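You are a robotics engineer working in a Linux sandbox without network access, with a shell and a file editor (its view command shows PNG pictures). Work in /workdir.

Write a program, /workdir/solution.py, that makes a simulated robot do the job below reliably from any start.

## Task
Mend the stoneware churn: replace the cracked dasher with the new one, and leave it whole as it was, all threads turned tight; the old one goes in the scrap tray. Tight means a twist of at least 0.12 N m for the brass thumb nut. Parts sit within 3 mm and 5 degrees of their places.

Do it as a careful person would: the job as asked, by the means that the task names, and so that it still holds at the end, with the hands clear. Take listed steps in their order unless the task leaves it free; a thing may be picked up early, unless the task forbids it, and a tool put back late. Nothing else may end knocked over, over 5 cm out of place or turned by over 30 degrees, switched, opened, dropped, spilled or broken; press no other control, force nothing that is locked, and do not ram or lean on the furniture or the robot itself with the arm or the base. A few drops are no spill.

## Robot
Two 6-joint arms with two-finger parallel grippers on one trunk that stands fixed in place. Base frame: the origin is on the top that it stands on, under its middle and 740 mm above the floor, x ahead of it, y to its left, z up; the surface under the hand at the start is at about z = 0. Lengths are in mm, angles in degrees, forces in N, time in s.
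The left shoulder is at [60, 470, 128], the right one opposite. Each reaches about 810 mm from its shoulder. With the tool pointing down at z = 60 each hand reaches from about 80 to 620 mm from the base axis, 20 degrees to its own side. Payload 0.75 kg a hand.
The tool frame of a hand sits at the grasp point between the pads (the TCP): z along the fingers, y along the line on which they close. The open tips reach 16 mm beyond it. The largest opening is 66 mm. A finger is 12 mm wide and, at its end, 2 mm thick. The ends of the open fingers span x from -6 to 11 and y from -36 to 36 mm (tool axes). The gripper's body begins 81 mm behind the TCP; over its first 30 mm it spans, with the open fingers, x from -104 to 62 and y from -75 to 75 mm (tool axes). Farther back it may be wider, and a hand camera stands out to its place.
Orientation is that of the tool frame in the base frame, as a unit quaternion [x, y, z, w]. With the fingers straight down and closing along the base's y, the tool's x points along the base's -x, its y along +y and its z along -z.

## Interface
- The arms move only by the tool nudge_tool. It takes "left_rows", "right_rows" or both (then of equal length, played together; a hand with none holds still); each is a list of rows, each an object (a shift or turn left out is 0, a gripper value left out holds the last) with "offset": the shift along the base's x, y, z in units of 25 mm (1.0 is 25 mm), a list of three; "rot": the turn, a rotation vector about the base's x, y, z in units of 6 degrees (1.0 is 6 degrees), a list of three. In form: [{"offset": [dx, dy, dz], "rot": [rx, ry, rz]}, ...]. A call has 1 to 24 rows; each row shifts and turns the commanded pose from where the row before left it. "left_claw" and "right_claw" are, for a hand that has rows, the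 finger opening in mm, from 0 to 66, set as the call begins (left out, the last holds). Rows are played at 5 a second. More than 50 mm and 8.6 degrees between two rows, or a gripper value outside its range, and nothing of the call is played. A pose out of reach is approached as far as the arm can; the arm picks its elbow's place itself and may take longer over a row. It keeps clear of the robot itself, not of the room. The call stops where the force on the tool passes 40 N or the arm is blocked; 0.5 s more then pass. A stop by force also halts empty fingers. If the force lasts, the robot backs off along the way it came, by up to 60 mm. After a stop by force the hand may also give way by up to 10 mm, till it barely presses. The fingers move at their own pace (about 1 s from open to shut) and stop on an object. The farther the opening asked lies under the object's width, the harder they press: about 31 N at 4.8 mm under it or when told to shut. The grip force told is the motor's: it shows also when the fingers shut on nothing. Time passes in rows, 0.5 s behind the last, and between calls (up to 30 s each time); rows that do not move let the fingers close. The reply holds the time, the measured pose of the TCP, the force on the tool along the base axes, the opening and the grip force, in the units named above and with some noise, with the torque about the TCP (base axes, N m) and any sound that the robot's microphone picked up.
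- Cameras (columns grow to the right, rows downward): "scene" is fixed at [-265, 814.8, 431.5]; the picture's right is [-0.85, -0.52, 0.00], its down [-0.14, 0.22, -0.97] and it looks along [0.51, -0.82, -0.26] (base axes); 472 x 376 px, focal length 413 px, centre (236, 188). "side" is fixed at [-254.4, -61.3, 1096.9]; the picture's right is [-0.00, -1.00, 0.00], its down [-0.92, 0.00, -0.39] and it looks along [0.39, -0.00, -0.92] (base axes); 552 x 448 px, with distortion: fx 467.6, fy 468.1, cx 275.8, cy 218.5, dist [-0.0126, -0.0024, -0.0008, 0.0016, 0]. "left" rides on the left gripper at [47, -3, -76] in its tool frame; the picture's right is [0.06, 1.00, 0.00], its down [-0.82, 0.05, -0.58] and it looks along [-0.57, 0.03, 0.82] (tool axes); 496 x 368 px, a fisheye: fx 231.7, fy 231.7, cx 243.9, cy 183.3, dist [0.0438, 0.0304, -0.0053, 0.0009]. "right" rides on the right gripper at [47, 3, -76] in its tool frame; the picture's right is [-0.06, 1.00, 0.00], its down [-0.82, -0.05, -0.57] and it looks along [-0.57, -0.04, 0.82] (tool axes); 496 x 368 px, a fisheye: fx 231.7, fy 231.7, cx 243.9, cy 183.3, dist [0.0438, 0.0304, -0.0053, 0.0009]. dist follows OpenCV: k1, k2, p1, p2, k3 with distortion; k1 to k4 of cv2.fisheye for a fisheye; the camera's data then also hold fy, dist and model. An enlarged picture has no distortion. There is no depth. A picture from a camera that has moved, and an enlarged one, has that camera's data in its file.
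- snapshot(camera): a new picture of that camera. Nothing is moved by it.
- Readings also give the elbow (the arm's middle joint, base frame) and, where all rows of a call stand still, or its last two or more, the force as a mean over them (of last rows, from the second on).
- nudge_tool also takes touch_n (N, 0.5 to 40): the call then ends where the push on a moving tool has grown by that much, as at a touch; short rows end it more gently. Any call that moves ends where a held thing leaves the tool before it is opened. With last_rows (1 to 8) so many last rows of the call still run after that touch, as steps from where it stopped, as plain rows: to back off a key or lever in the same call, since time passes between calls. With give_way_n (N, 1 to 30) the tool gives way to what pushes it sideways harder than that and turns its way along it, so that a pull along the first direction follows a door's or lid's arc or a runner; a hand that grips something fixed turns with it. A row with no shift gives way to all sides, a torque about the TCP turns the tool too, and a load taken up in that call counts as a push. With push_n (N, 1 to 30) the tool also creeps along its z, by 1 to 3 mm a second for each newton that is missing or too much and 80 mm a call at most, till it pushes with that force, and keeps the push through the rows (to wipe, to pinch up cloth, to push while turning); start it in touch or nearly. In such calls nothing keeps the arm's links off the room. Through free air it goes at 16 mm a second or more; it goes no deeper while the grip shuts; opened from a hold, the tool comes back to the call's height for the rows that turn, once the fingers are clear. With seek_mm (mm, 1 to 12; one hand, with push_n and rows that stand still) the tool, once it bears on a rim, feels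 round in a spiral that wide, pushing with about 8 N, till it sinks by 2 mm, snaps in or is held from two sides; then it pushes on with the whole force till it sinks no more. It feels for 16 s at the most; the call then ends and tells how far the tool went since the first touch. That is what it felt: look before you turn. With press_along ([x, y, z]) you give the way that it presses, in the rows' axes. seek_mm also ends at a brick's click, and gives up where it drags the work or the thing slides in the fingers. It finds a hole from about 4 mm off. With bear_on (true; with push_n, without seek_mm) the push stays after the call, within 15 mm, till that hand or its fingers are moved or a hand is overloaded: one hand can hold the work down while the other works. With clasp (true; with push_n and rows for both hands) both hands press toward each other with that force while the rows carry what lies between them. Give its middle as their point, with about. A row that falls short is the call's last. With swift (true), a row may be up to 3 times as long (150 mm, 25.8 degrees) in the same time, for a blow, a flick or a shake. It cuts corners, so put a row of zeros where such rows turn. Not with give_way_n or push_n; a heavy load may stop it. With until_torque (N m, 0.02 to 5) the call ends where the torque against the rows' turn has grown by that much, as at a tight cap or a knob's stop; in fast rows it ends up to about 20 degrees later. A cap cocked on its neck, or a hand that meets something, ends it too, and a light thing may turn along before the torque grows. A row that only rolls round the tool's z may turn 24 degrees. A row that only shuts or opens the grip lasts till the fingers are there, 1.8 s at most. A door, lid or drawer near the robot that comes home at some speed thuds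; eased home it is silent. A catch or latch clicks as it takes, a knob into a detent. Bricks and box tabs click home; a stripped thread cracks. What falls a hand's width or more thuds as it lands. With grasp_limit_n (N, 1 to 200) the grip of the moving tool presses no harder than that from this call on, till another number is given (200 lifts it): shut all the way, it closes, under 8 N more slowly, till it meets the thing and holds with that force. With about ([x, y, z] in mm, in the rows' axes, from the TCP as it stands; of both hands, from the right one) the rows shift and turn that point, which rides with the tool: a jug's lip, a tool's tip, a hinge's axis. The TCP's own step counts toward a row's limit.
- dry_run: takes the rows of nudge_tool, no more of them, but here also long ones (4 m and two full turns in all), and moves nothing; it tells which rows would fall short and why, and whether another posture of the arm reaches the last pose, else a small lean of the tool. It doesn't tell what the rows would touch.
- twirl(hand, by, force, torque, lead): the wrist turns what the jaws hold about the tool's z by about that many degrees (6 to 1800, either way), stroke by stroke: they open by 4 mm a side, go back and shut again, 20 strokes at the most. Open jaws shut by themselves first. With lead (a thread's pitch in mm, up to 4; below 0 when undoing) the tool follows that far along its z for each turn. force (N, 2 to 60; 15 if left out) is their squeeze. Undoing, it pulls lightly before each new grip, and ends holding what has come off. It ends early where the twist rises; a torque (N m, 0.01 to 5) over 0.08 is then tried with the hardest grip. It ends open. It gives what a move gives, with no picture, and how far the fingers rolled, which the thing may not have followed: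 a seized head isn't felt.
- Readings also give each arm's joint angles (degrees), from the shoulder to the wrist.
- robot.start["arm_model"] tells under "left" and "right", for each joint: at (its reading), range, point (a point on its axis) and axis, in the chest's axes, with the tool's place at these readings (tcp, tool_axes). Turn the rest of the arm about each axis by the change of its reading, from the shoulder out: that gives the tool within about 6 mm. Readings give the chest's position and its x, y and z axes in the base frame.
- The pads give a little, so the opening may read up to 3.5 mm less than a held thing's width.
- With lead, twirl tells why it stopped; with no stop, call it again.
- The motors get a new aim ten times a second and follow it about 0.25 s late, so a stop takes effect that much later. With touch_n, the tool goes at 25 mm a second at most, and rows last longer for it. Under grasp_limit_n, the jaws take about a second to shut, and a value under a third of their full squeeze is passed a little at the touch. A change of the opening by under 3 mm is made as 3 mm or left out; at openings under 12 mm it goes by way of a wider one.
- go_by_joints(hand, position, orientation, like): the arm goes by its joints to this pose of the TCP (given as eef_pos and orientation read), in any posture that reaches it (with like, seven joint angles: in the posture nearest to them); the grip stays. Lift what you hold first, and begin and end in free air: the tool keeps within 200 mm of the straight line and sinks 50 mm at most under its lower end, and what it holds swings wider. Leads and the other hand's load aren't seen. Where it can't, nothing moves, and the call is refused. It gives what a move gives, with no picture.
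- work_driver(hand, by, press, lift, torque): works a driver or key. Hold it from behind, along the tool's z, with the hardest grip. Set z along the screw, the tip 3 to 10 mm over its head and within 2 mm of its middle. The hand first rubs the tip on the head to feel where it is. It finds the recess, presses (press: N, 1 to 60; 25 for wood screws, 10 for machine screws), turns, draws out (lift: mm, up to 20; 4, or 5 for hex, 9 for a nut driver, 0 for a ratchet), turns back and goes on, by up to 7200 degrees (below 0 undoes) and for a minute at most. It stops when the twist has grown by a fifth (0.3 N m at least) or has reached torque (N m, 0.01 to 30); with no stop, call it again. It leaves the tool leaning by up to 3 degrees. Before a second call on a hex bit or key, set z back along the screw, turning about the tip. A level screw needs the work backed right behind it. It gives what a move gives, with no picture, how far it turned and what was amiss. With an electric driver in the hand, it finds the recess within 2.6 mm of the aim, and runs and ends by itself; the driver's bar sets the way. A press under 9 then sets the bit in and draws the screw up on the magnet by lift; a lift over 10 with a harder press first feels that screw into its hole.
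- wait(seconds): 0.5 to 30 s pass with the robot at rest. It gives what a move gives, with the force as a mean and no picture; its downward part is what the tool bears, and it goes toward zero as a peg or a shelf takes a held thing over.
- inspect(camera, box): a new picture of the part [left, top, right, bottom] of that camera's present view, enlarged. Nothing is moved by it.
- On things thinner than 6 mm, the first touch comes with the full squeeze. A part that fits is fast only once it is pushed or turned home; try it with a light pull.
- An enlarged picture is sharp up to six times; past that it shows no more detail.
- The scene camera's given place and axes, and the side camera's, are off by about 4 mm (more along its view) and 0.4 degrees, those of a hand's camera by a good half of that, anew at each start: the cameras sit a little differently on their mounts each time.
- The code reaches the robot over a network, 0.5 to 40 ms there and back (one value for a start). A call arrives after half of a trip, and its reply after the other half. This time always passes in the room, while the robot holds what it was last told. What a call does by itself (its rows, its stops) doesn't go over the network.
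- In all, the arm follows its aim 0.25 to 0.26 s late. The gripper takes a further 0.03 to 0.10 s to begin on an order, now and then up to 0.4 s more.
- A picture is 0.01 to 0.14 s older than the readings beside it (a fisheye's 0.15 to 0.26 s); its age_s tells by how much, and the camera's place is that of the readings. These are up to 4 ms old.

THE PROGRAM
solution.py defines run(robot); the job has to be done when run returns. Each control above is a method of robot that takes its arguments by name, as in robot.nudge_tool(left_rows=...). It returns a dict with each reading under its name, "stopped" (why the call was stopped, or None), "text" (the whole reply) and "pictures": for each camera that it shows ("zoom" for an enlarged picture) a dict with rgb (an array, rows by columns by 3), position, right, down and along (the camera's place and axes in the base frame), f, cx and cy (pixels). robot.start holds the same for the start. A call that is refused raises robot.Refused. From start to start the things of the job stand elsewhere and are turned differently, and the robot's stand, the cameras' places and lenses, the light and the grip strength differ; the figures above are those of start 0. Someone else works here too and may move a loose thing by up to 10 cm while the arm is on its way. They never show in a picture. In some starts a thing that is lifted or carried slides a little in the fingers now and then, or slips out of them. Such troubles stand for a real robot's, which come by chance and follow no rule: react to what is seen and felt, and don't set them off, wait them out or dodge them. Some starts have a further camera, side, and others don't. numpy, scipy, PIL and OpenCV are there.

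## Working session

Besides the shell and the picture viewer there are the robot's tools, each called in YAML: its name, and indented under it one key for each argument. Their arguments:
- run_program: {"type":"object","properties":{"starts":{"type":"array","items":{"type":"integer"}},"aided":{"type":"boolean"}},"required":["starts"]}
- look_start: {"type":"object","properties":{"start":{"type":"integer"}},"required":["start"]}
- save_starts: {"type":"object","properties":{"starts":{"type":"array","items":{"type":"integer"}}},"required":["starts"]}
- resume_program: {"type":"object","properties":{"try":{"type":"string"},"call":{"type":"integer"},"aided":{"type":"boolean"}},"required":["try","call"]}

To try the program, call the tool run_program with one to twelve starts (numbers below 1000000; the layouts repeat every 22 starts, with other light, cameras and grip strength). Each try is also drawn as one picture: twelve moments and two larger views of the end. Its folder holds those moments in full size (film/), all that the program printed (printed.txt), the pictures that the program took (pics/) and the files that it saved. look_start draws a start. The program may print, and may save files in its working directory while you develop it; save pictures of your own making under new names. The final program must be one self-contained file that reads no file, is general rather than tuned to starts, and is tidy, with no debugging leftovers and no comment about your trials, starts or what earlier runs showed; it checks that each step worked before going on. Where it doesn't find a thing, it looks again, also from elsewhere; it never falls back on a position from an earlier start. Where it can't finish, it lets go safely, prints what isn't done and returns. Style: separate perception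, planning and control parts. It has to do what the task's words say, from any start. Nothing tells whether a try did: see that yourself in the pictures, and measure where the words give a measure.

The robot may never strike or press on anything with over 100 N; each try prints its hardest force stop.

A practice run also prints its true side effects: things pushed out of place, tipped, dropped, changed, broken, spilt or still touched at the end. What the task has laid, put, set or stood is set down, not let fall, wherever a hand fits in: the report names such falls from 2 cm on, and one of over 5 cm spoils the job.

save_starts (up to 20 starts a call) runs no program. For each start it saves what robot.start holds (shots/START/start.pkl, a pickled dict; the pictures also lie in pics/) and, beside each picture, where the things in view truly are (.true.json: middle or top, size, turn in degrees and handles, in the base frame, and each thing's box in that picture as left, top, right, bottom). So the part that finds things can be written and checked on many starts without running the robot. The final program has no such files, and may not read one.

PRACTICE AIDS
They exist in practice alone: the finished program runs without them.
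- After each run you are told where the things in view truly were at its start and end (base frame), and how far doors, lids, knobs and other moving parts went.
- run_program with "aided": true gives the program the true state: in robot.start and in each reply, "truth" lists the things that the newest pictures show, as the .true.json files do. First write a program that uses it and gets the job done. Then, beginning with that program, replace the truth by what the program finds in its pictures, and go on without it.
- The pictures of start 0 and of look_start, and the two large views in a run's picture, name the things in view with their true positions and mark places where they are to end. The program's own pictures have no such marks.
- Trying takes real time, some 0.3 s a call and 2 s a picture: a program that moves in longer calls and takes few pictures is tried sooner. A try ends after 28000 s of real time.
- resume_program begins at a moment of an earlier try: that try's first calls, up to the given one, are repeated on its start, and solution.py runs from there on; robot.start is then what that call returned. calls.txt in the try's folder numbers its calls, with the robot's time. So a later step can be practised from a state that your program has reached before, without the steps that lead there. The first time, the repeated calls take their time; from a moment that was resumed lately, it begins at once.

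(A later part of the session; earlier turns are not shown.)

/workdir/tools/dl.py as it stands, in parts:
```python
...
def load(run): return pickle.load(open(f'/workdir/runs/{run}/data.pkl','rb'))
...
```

View /workdir/view/a.png

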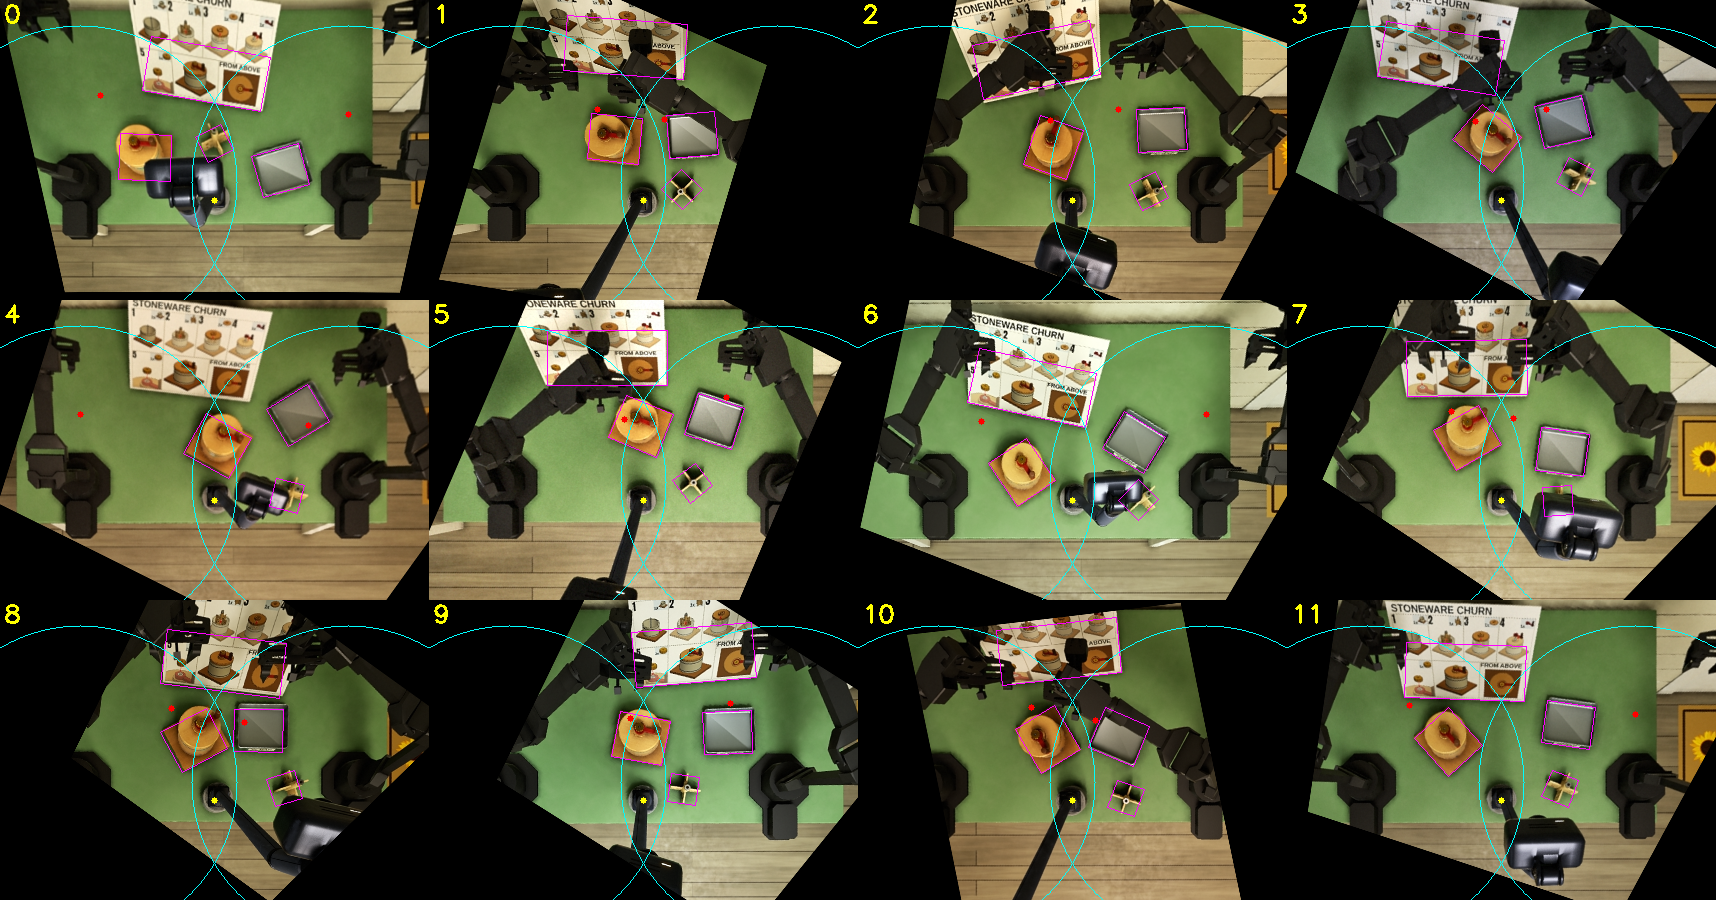

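View /workdir/view/b.png

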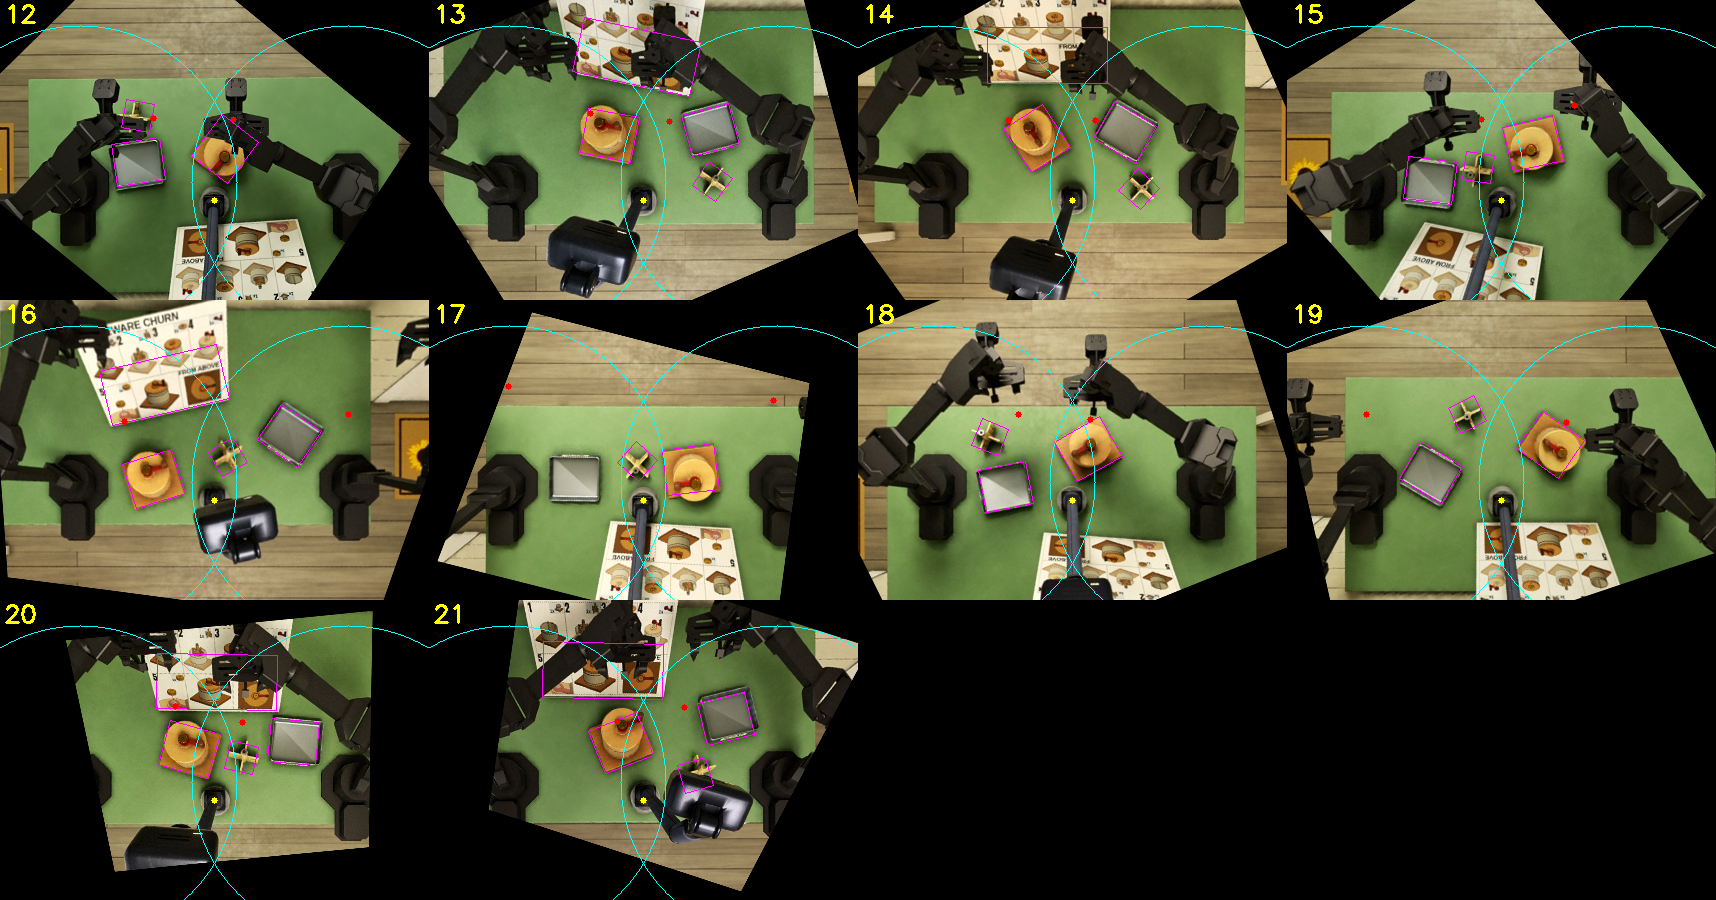

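```bash
cd /workdir; awk '$1>=59 && $1<=89' runs/011_start0/log.txt | grep -E '^ *[0-9]' | cut -c1-175; awk '$1>=247 && $1<=256' runs/011_start0/log.txt | grep -E '^ *[0-9]' | cut -c1-175; python - <<'E'
import pickle,numpy as np
np.set_printoptions(precision=2,suppress=True,linewidth=200)
T=[]
with open('runs/011_start0/tape.pkl','rb') as f:
    while True:
        try:T.append(pickle.load(f))
        except EOFError:break
c=np.array(T[0][2]['left_eef_pos'])
for i,(n,kw,r) in enumerate(T[:92]):
    if n=='nudge_tool':
        d=25*sum(np.array(x.get('offset',[0,0,0.])) for x in kw['left_rows']);c=c+d
        if i>=59:print(i,'d',d,'rot',6*sum(np.array(x.get('rot',[0,0,0.])) for x in kw['left_rows']),'c-p',c-r['left_eef_pos'],r['left_joint angles'])
E
```

```text
 60 over        99.8 p [421.1  563.05  56.58] err [ 1.1   3.05 36.08] [ 0.2  -0.62 -0.47] F [ 3. -0.  4.] T [-0.11  0.16  0.07] op 25.7 31.1 
 61 glide      101.0 p [419.77 560.07  43.99] err [-0.23  0.07 17.49] [ 0.05 -0.04 -0.05] F [2. 1. 5.] T [-0.02  0.2  -0.01] op 25.7 31.7 
 62 glide      102.1 p [420.66 558.96  31.82] err [ 0.66 -1.04  5.32] [-0.26  0.03 -0.11] F [ 2. -1.  4.] T [ 0.01  0.24 -0.01] op 25.7 30.8 
 63 glide      102.8 p [420.36 559.26  27.11] err [ 0.36 -0.74  0.61] [-0.21 -0.19 -0.07] F [1. 0. 4.] T [-0.13  0.2   0.06] op 25.7 30.6 
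 64 glide      103.6 p [418.82 560.34  24.07] err [-1.18  0.34 -2.43] [0.08 0.33 0.41] F [-4. -0.  1.] T [ 0.   -0.19  0.04] op 25.7 30.9 
 65 glide      104.3 p [419.02 560.04  24.07] err [-0.98  0.04 -2.43] [0.08 0.33 0.06] F [ 1. -1.  1.] T [0.01 0.21 0.03] op 25.7 30.9 
 66 glide      105.0 p [419.34 559.95  24.09] err [-0.66 -0.05 -2.41] [-0.04  0.31  0.05] F [-1.  0. -2.] T [ 0.1  -0.19 -0.02] op 25.7 31.1 
 67 glide      105.8 p [418.04 559.48  24.39] err [-1.96 -0.52 -2.11] [-0.09  0.65 -0.07] F [-5. -1. -4.] T [ 0.11 -0.25 -0.04] op 25.7 31.1 
 68 glide      106.5 p [418.56 558.9   24.6 ] err [-1.44 -1.1  -1.9 ] [-0.19  0.51 -0.07] F [-1. -0. -3.] T [0.01 0.21 0.  ] op 25.7 30.8 
 69 glide      107.2 p [419.85 559.36  24.4 ] err [-0.15 -0.64 -2.1 ] [-0.14  0.17 -0.06] F [ 2. -0. -5.] T [ 0.05  0.11 -0.04] op 25.7 31.0 
 70 glide      108.0 p [420.15 559.57  24.8 ] err [ 0.15 -0.43 -1.7 ] [-0.12  0.06 -0.06] F [-3. -1. -6.] T [ 0.11 -0.26 -0.02] op 25.7 30.5 
 71 glide      108.7 p [420.31 560.57  25.28] err [ 0.31  0.57 -1.22] [ 0.11  0.1  -0.06] F [ 2.  1. -6.] T [-0.03 -0.12  0.06] op 25.7 31.1 
 72 glide      109.4 p [421.   560.38  27.57] err [1.   0.38 1.07] [ 0.15 -0.25 -0.18] F [ 5.  1. -5.] T [ 0.07  0.02 -0.07] op 25.7 31.4 
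 73 glide      110.2 p [421.24 560.18  27.7 ] err [1.24 0.18 1.2 ] [-0.08 -0.29 -0.07] F [ 5.  1. -4.] T [ 0.09  0.   -0.1 ] op 25.7 31.1 
 74 glide      110.9 p [421.02 560.47  27.79] err [1.02 0.47 1.29] [ 0.04 -0.26  0.28] F [ 9.  2. -3.] T [-0.05  0.08  0.05] op 25.7 30.8 
 75 glide      111.6 p [420.82 560.47  27.79] err [0.82 0.47 1.29] [ 0.04 -0.26  0.28] F [ 7.  1. -3.] T [ 0.02 -0.07  0.06] op 25.7 31.1 
 76 glide      112.3 p [420.02 560.15  27.38] err [0.02 0.15 0.88] [ 0.02 -0.15 -0.07] F [ 9.  2. -1.] T [-0.04  0.17  0.06] op 25.7 30.5 
 77 glide      113.1 p [419.43 559.73  27.28] err [-0.57 -0.27  0.78] [ 0.   -0.04 -0.07] F [-2.  0. -2.] T [ 0.09 -0.26 -0.02] op 25.7 31.0 
 78 glide      113.8 p [419.43 559.73  27.38] err [-0.57 -0.27  0.88] [ 0.   -0.04 -0.07] F [-1. -0. -3.] T [ 0.06 -0.24 -0.04] op 25.7 30.9 
 79 glide      114.5 p [419.53 559.73  27.48] err [-0.47 -0.27  0.98] [ 0.   -0.04 -0.07] F [-5. -2. -2.] T [ 0.1  -0.15 -0.06] op 25.7 31.0 
 80 glide      115.3 p [419.63 559.73  27.58] err [-0.37 -0.27  1.08] [ 0.   -0.04 -0.07] F [-5. -1. -1.] T [0.09 0.   0.  ] op 25.7 31.1 
 81 glide      116.0 p [419.92 560.05  27.68] err [-0.08  0.05  1.18] [ 0.02 -0.15 -0.07] F [-4. -1.  1.] T [ 0.    0.26 -0.03] op 25.7 31.3 
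 82 glide      116.8 p [419.99 560.26  27.36] err [-0.01  0.26  0.86] [ 0.25 -0.1   0.63] F [-9. -2.  2.] T [-0.12  0.08  0.03] op 25.7 30.8 
 83 glide      117.5 p [420.53 559.46  26.89] err [ 0.53 -0.54  0.39] [ 0.   -0.04 -0.3 ] F [-10.  -3.  -0.] T [ 0.09 -0.25  0.  ] op 25.7 31.0 
 84 glide      118.2 p [421.03 559.78  25.89] err [ 1.03 -0.22  6.39] [ 0.01 -0.04 -0.41] F [-3. -1.  3.] T [ 0.02  0.25 -0.02] op 25.7 31.3 
 85 glide      118.9 p [422.81 560.3   24.59] err [2.81 0.3  5.09] [ 0.1  -0.6   0.06] F [ 1. -0.  3.] T [-0.09  0.14  0.04] op 25.7 31.0 
 86 glide      119.7 p [422.12 560.48  23.29] err [2.12 0.48 3.79] [ 0.07 -0.37  0.07] F [ 5.  1. 10.] T [-0.08  0.24 -0.01] op 25.7 31.1 
 87 glide      120.4 p [422.04 560.49  23.1 ] err [2.04 0.49 3.6 ] [-0.02 -0.51 -0.04] F [ 7.  1. 16.] T [0.02 0.3  0.01] op 25.7 31.3 
 88 open       122.4 p [422.04 560.49  23.3 ] err [2.04 0.49 2.8 ] [-0.02 -0.51 -0.04] F [ 3.  0. -0.] T [ 0.02  0.22 -0.02] op 39.8 0.0 
247 over       335.4 p [481.25 401.28 132.49] err [ 1.25  1.28 34.49] [-0.04 -0.52  0.18] F [ 2. -0.  3.] T [ 0.09  0.17 -0.02] op 19.5 31.4 
248 glide      336.6 p [480.84 401.34 119.79] err [ 0.84  1.34 15.79] [-0.   -0.29  0.27] F [2. 0. 4.] T [ 0.04  0.21 -0.03] op 19.5 30.6 
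249 glide      337.7 p [479.42 400.68 107.58] err [-0.58  0.68  3.58] [0.16 0.05 0.12] F [ 2. -1.  4.] T [0.06 0.26 0.02] op 19.5 30.8 
250 glide      338.4 p [480.25 400.02 104.58] err [0.25 0.02 0.58] [0.16 0.05 0.02] F [3. 0. 3.] T [0.03 0.25 0.03] op 19.5 31.4 
251 glide      339.2 p [479.69 399.21 102.42] err [-0.31 -0.79  5.42] [-0.05  0.17  0.03] F [ 2. -0.  6.] T [0.05 0.17 0.03] op 19.5 30.7 
252 glide      339.9 p [480.7  399.07 101.1 ] err [ 0.7  -0.93  4.1 ] [-0.08 -0.29 -0.29] F [ 3.  0. 12.] T [-0.08  0.3   0.04] op 19.5 31.6 
253 glide      340.6 p [480.7  399.18 100.99] err [ 0.7  -0.82  3.99] [-0.08 -0.4  -0.28] F [ 3. -1. 15.] T [-0.04  0.29 -0.08] op 19.5 31.0 
254 glide      341.4 p [480.73 399.29 100.91] err [ 0.73 -0.71  3.91] [-0.32 -0.62 -0.05] F [ 7. -3. 17.] T [0.12 0.32 0.03] op 19.5 30.6 
255 open       343.3 p [481.04 399.19 101.02] err [ 1.04 -0.81  3.02] [-0.44 -0.73 -0.05] F [ 1. -1.  1.] T [0.05 0.26 0.  ] op 39.5 0.0 
59 d [271.52 320.55  -0.68] rot [  3.48   4.98 -66.9 ] c-p [2.84 2.17 0.78] [-12.7, 3.6, 0.0, 88.9, -1.9, 89.8, 1.8]
60 d [   1.84    1.03 -162.1 ] rot [ 0.62 -2.51 -1.56] c-p [ 1.68 -0.9  -5.31] [-13.1, 10.9, 0.0, 110.7, -2.4, 57.6, 0.7]
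61 d [ -1.18  -3.16 -12.01] rot [-0.22  0.59  0.42] c-p [ 1.9  -0.96 -4.73] [-12.7, 12.2, 0.0, 111.7, -2.5, 55.8, 1.5]
62 d [  0.19  -0.26 -12.  ] rot [-0.1   0.03 -0.02] c-p [ 1.29  0.08 -4.53] [-12.7, 13.7, 0.0, 112.3, -2.1, 53.9, 1.3]
63 d [-0.63  0.95 -5.29] rot [ 0.24 -0.05  0.07] c-p [ 0.97  0.83 -5.11] [-12.7, 14.0, 0.0, 112.8, -2.2, 52.8, 1.3]
64 d [-0.33  0.75 -0.59] rot [0.21 0.17 0.07] c-p [ 2.14  0.48 -2.7 ] [-12.7, 14.4, 0.0, 112.8, -2.6, 52.8, 2.1]
65 d [ 1.17 -0.35  2.41] rot [-0.08 -0.31 -0.4 ] c-p [ 3.11  0.43 -0.29] [-12.7, 14.5, 0.0, 112.8, -2.6, 52.8, 1.8]
66 d [ 0.97 -0.05  2.41] rot [-0.08 -0.32 -0.05] c-p [3.79 0.48 2.13] [-12.7, 14.5, 0.0, 112.8, -2.6, 52.7, 1.7]
67 d [0.67 0.05 2.41] rot [ 0.03 -0.3  -0.05] c-p [5.76 0.93 4.24] [-12.6, 14.5, 0.0, 112.8, -2.6, 53.2, 1.7]
68 d [1.97 0.45 2.11] rot [ 0.07 -0.65  0.06] c-p [7.24 1.98 6.16] [-12.6, 14.4, 0.0, 112.8, -2.3, 53.1, 1.5]
69 d [1.47 1.05 1.91] rot [ 0.17 -0.52  0.06] c-p [7.41 2.63 8.27] [-12.7, 14.4, 0.0, 112.8, -2.3, 52.7, 1.4]
70 d [0.17 0.65 2.11] rot [ 0.14 -0.18  0.07] c-p [7.28 3.08 9.98] [-12.7, 14.4, 0.0, 112.7, -2.3, 52.8, 1.3]
71 d [-0.13  0.45  1.71] rot [ 0.12 -0.07  0.07] c-p [ 6.96  2.53 11.2 ] [-12.7, 14.4, 0.0, 112.7, -2.6, 52.8, 1.5]
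72 d [-0.33 -0.55  1.21] rot [-0.11 -0.09  0.07] c-p [ 5.93  2.18 10.11] [-12.7, 14.1, 0.0, 112.7, -2.5, 52.8, 1.4]
73 d [-1.03 -0.35 -1.09] rot [-0.14  0.25  0.19] c-p [4.7  2.03 8.93] [-12.7, 14.0, 0.0, 112.7, -2.3, 52.8, 1.4]
74 d [-1.23 -0.15 -1.19] rot [0.08 0.28 0.07] c-p [3.68 1.58 7.64] [-12.7, 14.0, 0.0, 112.7, -2.4, 52.8, 1.8]
75 d [-1.03 -0.45 -1.29] rot [-0.03  0.27 -0.28] c-p [2.85 1.13 6.35] [-12.7, 14.0, 0.0, 112.7, -2.4, 52.8, 1.8]
76 d [-0.83 -0.45 -1.29] rot [-0.03  0.27 -0.28] c-p [2.83 0.98 5.47] [-12.7, 14.0, 0.0, 112.8, -2.4, 52.8, 1.5]
77 d [-0.03 -0.15 -0.89] rot [-0.02  0.15  0.07] c-p [3.4  1.23 4.68] [-12.7, 14.0, 0.0, 112.8, -2.4, 53.0, 1.5]
78 d [ 0.57  0.25 -0.79] rot [-0.    0.04  0.07] c-p [3.97 1.47 3.8 ] [-12.7, 14.0, 0.0, 112.8, -2.4, 53.0, 1.5]
79 d [ 0.57  0.25 -0.89] rot [-0.    0.04  0.07] c-p [4.45 1.72 2.81] [-12.7, 14.0, 0.0, 112.8, -2.4, 53.0, 1.5]
80 d [ 0.47  0.25 -0.99] rot [-0.    0.04  0.07] c-p [4.82 1.97 1.72] [-12.7, 14.0, 0.0, 112.8, -2.4, 53.0, 1.4]
81 d [ 0.37  0.25 -1.09] rot [-0.    0.04  0.07] c-p [4.9  1.92 0.54] [-12.7, 14.0, 0.0, 112.8, -2.4, 52.9, 1.4]
82 d [ 0.07 -0.05 -1.19] rot [-0.02  0.15  0.07] c-p [ 4.87  1.67 -0.35] [-12.6, 14.0, 0.0, 112.7, -2.6, 52.9, 2.3]
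83 d [-0.03 -0.25 -0.89] rot [-0.25  0.14 -0.62] c-p [ 4.34  2.22 -0.73] [-12.6, 14.1, 0.0, 112.7, -2.4, 52.9, 1.2]
84 d [-0.53  0.51 -3.  ] rot [-0.02  0.03  0.28] c-p [ 3.31  2.43 -2.73] [-12.6, 14.3, 0.0, 112.6, -2.4, 52.7, 1.1]
85 d [-1.04  0.19 -2.99] rot [-0.02  0.03  0.39] c-p [ 0.47  2.22 -4.43] [-12.7, 14.5, 0.0, 112.7, -2.4, 52.0, 1.5]
86 d [-2.84 -0.23 -3.  ] rot [-0.09  0.6  -0.06] c-p [-1.66  1.78 -6.12] [-12.7, 14.6, 0.0, 112.8, -2.4, 51.9, 1.7]
87 d [-2.14 -0.46 -3.  ] rot [-0.07  0.37 -0.07] c-p [-3.71  1.33 -8.92] [-12.7, 14.6, 0.0, 112.8, -2.3, 51.8, 1.5]
88 d [0. 0. 0.] rot [0. 0. 0.] c-p [-3.71  1.33 -9.12] [-12.8, 14.6, 0.0, 112.9, -2.3, 51.8, 1.4]
89 d [-1.86  0.47 57.19] rot [0.27 0.54 0.42] c-p [ 7.63  3.59 12.17] [-12.8, 10.6, 0.0, 110.5, -2.4, 61.6, 1.7]
90 d [11.27  1.98  0.8 ] rot [ 0.7  -2.86 -0.36] c-p [7.7  3.07 9.57] [-12.7, 10.6, 0.0, 109.9, -2.7, 59.6, 1.7]
```

```bash
cd /workdir; cut -c1-150 runs/008_start9/log.txt | head -58
```

```text
go     c [  0.   0. 250.] p [  1.52   2.34 241.3 ] [ 70.8  31.9  40.8   1.1 109.2   0.3] F [19. -0.  8.]
dith   c [  0.   0. 250.] p [  0.57  -0.51 244.9 ] [ 71.   31.   41.5   1.3 108.6  -0.4] F [-6. -0. -4.]
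j4 1   c [ -0.35  -0.   250.  ] p [  0.47  -0.48 245.  ] [ 71.   31.   41.5   1.3 108.6  -0.4] F [3. 0. 1.]
j4 1   c [ -0.7  -0.  250. ] p [  0.16  -0.16 244.2 ] [ 71.   31.   41.7   1.3 108.6  -0.4] F [15. -0.  7.]
j4 1   c [ -1.05  -0.   250.  ] p [ -1.14   0.38 244.2 ] [ 71.   31.   41.7   1.2 109.   -0.4] F [-7.  1. -6.]
j4 1   c [ -1.39  -0.   250.01] p [ -1.42   0.48 244.4 ] [ 71.   31.   41.7   1.1 109.1  -0.4] F [-8.  1. -6.]
j4 1   c [ -1.74  -0.   250.01] p [ -1.83   0.19 243.6 ] [ 71.   31.   41.9   1.1 109.   -0.4] F [15.  1.  7.]
j4 1   c [ -2.09  -0.   250.01] p [ -2.85   0.32 244.  ] [ 71.   31.   41.8   1.2 109.3  -0.4] F [-8.  1. -7.]
j4 1   c [ -2.44  -0.   250.02] p [ -2.88   0.23 244.2 ] [ 71.   30.9  41.8   1.2 109.4  -0.4] F [-8.  0. -7.]
j4 1   c [ -2.79  -0.   250.02] p [ -2.78   0.2  244.4 ] [ 71.   30.9  41.7   1.2 109.4  -0.4] F [-5. -0. -6.]
j4 1   c [ -3.14  -0.   250.03] p [ -2.47   0.19 244.6 ] [ 71.   30.9  41.7   1.2 109.4  -0.4] F [8. 1. 4.]
j4 -1  c [ -2.79  -0.   250.02] p [ -2.47   0.19 244.6 ] [ 71.   30.9  41.7   1.2 109.4  -0.4] F [ 8. -0.  3.]
j4 -1  c [ -2.44  -0.   250.02] p [ -2.56   0.23 244.7 ] [ 71.   30.9  41.7   1.2 109.4  -0.4] F [7. 1. 4.]
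j4 -1  c [ -2.09  -0.   250.01] p [ -2.56   0.23 244.8 ] [ 71.   30.9  41.7   1.2 109.4  -0.4] F [-9. -1. -7.]
j4 -1  c [ -1.74  -0.   250.01] p [ -2.44  -0.03 246.7 ] [ 71.   30.9  41.4   1.2 109.5  -0.4] F [-12.   0.  -7.]
j4 -1  c [ -1.39  -0.   250.01] p [ -2.44  -0.03 246.9 ] [ 71.   30.9  41.3   1.2 109.5  -0.4] F [-10.  -0.  -8.]
j4 -1  c [ -1.05  -0.   250.  ] p [ -2.21   0.   248.6 ] [ 71.   30.9  41.    1.2 109.6  -0.4] F [-11.  -0.  -8.]
j4 -1  c [ -0.7  -0.  250. ] p [ -2.02  -0.06 248.8 ] [ 71.   30.9  41.    1.3 109.6  -0.4] F [-11.  -0.  -6.]
j4 -1  c [ -0.35  -0.   250.  ] p [ -2.02  -0.06 248.9 ] [ 71.   30.9  40.9   1.3 109.6  -0.4] F [-10.  -1.  -6.]
j4 -1  c [  0.   0. 250.] p [  0.38   0.19 245.7 ] [ 71.   30.9  41.5   1.2 108.6  -0.1] F [14.  0.  6.]
j3 1   c [  0.    -0.33 250.  ] p [  0.32  -0.   245.6 ] [ 71.   30.9  41.6   1.3 108.5  -0.1] F [ 7. -1.  2.]
j3 1   c [ -0.    -0.66 250.  ] p [  0.32  -0.   245.6 ] [ 71.   30.9  41.6   1.3 108.5  -0.1] F [6. 0. 2.]
j3 1   c [ -0.  -1. 250.] p [  0.32  -0.   245.7 ] [ 71.   30.9  41.6   1.3 108.5  -0.1] F [13.  0.  7.]
j3 1   c [ -0.    -1.33 250.  ] p [  0.28  -0.1  245.6 ] [ 71.   30.9  41.6   1.3 108.5  -0.1] F [12.  1.  6.]
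j3 1   c [ -0.    -1.66 250.01] p [  0.25  -0.19 245.6 ] [ 71.   30.9  41.6   1.3 108.5  -0.1] F [10.  0.  6.]
j3 1   c [ -0.    -1.99 250.01] p [ -1.2   -1.39 246.5 ] [ 71.   30.9  41.4   1.6 109.   -0.1] F [-6.  1. -4.]
j3 1   c [ -0.    -2.32 250.01] p [ -1.11  -1.42 246.5 ] [ 71.   30.9  41.4   1.6 109.   -0.1] F [0. 1. 0.]
j3 1   c [ -0.    -2.66 250.02] p [ -0.35  -2.62 246.9 ] [ 71.   30.8  41.4   2.  108.8  -0.1] F [-0.  0.  0.]
j3 1   c [ -0.01  -2.99 250.02] p [ -0.35  -2.62 246.9 ] [ 71.   30.9  41.4   2.  108.8  -0.1] F [12.  0.  5.]
j3 -1  c [ -0.    -2.66 250.02] p [ -0.35  -2.62 246.8 ] [ 71.   30.8  41.4   2.  108.8  -0.1] F [12. -0.  6.]
j3 -1  c [ -0.    -2.32 250.01] p [ -0.35  -2.62 246.8 ] [ 71.   30.8  41.5   2.  108.8  -0.1] F [-5.  0. -3.]
j3 -1  c [ -0.    -1.99 250.01] p [ -0.35  -2.62 246.9 ] [ 71.   30.8  41.5   2.  108.8  -0.1] F [-4. -0. -3.]
j3 -1  c [ -0.    -1.66 250.01] p [ -0.45  -1.96 247.1 ] [ 71.   30.8  41.4   1.8 108.8  -0.1] F [-8.  0. -5.]
j3 -1  c [ -0.    -1.33 250.  ] p [ -0.45  -1.96 247.3 ] [ 71.   30.8  41.4   1.8 108.9  -0.1] F [-7. -0. -5.]
j3 -1  c [ -0.  -1. 250.] p [ -0.45  -1.96 247.4 ] [ 71.   30.8  41.4   1.8 108.9  -0.1] F [-6. -1. -5.]
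j3 -1  c [ -0.    -0.66 250.  ] p [ -0.67  -1.04 248.1 ] [ 71.   30.8  41.2   1.6 109.1  -0.1] F [-5. -0. -3.]
j3 -1  c [  0.    -0.33 250.  ] p [ -0.86  -1.29 249.6 ] [ 71.   30.8  40.9   1.5 109.2  -0.1] F [-13.   0.  -8.]
j3 -1  c [  0.   0. 250.] p [  0.03  -0.54 249.4 ] [ 71.   30.8  40.9   1.3 109.   -0.1] F [10. -0.  6.]
j0 1   c [ -0.    -0.43 250.  ] p [  0.03  -0.54 248.9 ] [ 71.   30.8  41.    1.3 108.9  -0.1] F [9. 0. 6.]
j0 1   c [ -0.    -0.85 250.  ] p [ -0.16  -0.47 248.8 ] [ 71.   30.8  41.1   1.3 108.9  -0.1] F [9. 0. 6.]
j0 1   c [ -0.    -1.28 250.  ] p [ -0.19  -0.57 248.7 ] [ 71.   30.8  41.1   1.3 108.9  -0.1] F [8. 0. 5.]
j0 1   c [ -0.   -1.7 250. ] p [ -0.19  -0.57 248.7 ] [ 71.   30.8  41.1   1.3 108.9  -0.1] F [6. 1. 3.]
j0 1   c [ -0.    -2.13 250.  ] p [ -0.16  -1.11 246.2 ] [ 71.1  30.8  41.6   1.3 108.7  -0.1] F [12.  1.  7.]
j0 1   c [ -0.01  -2.55 250.  ] p [ -0.19  -1.2  246.1 ] [ 71.1  30.8  41.6   1.3 108.6  -0.1] F [-8.  2. -5.]
j0 1   c [ -0.01  -2.98 250.  ] p [ -0.19  -1.52 246.2 ] [ 71.1  30.8  41.6   1.3 108.7  -0.1] F [7. 0. 3.]
j0 1   c [ -0.01  -3.4  250.  ] p [ -0.26  -2.02 246.3 ] [ 71.2  30.8  41.6   1.3 108.7  -0.1] F [7. 0. 3.]
j0 1   c [ -0.01  -3.83 250.  ] p [ -0.29  -2.43 246.3 ] [ 71.2  30.8  41.6   1.3 108.7  -0.1] F [ 7. -0.  2.]
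j0 -1  c [ -0.01  -3.4  250.  ] p [ -0.29  -2.43 246.4 ] [ 71.2  30.8  41.6   1.3 108.6  -0.1] F [-7.  1. -6.]
j0 -1  c [ -0.01  -2.98 250.  ] p [ -0.32  -2.53 246.5 ] [ 71.2  30.8  41.6   1.3 108.7  -0.1] F [-6. -1. -5.]
j0 -1  c [ -0.01  -2.55 250.  ] p [ -0.23  -2.56 246.7 ] [ 71.2  30.8  41.6   1.3 108.7  -0.1] F [ 4. -0.  1.]
j0 -1  c [ -0.    -2.13 250.  ] p [ -0.32  -2.53 246.6 ] [ 71.2  30.8  41.6   1.3 108.7  -0.1] F [10.  1.  6.]
j0 -1  c [ -0.   -1.7 250. ] p [ -0.26  -2.66 246.6 ] [ 71.2  30.8  41.6   1.3 108.7  -0.1] F [9. 0. 6.]
j0 -1  c [ -0.    -1.28 250.  ] p [ -0.35  -2.62 246.6 ] [ 71.2  30.8  41.6   1.3 108.7  -0.1] F [-7. -0. -5.]
j0 -1  c [ -0.    -0.85 250.  ] p [ -0.32  -2.53 246.8 ] [ 71.2  30.8  41.6   1.3 108.7  -0.1] F [-8. -0. -6.]
j0 -1  c [ -0.    -0.43 250.  ] p [ -0.32  -2.53 246.9 ] [ 71.2  30.8  41.6   1.3 108.7  -0.1] F [-6. -0. -5.]
j0 -1  c [  0.   0. 250.] p [ -0.35  -2.31 247.  ] [ 71.2  30.8  41.6   1.3 108.7  -0.1] F [10.  0.  5.]
down   c [  0.    0.  247.5] p [  0.31  -1.9  244.6 ] [ 71.2  30.7  42.    1.3 108.3  -0.1] F [12. -0.  7.]
down   c [  0.   0. 245.] p [  0.72  -1.93 240.7 ] [ 71.2  30.7  42.8   1.3 107.7  -0.1] F [14. -0.  7.]
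```

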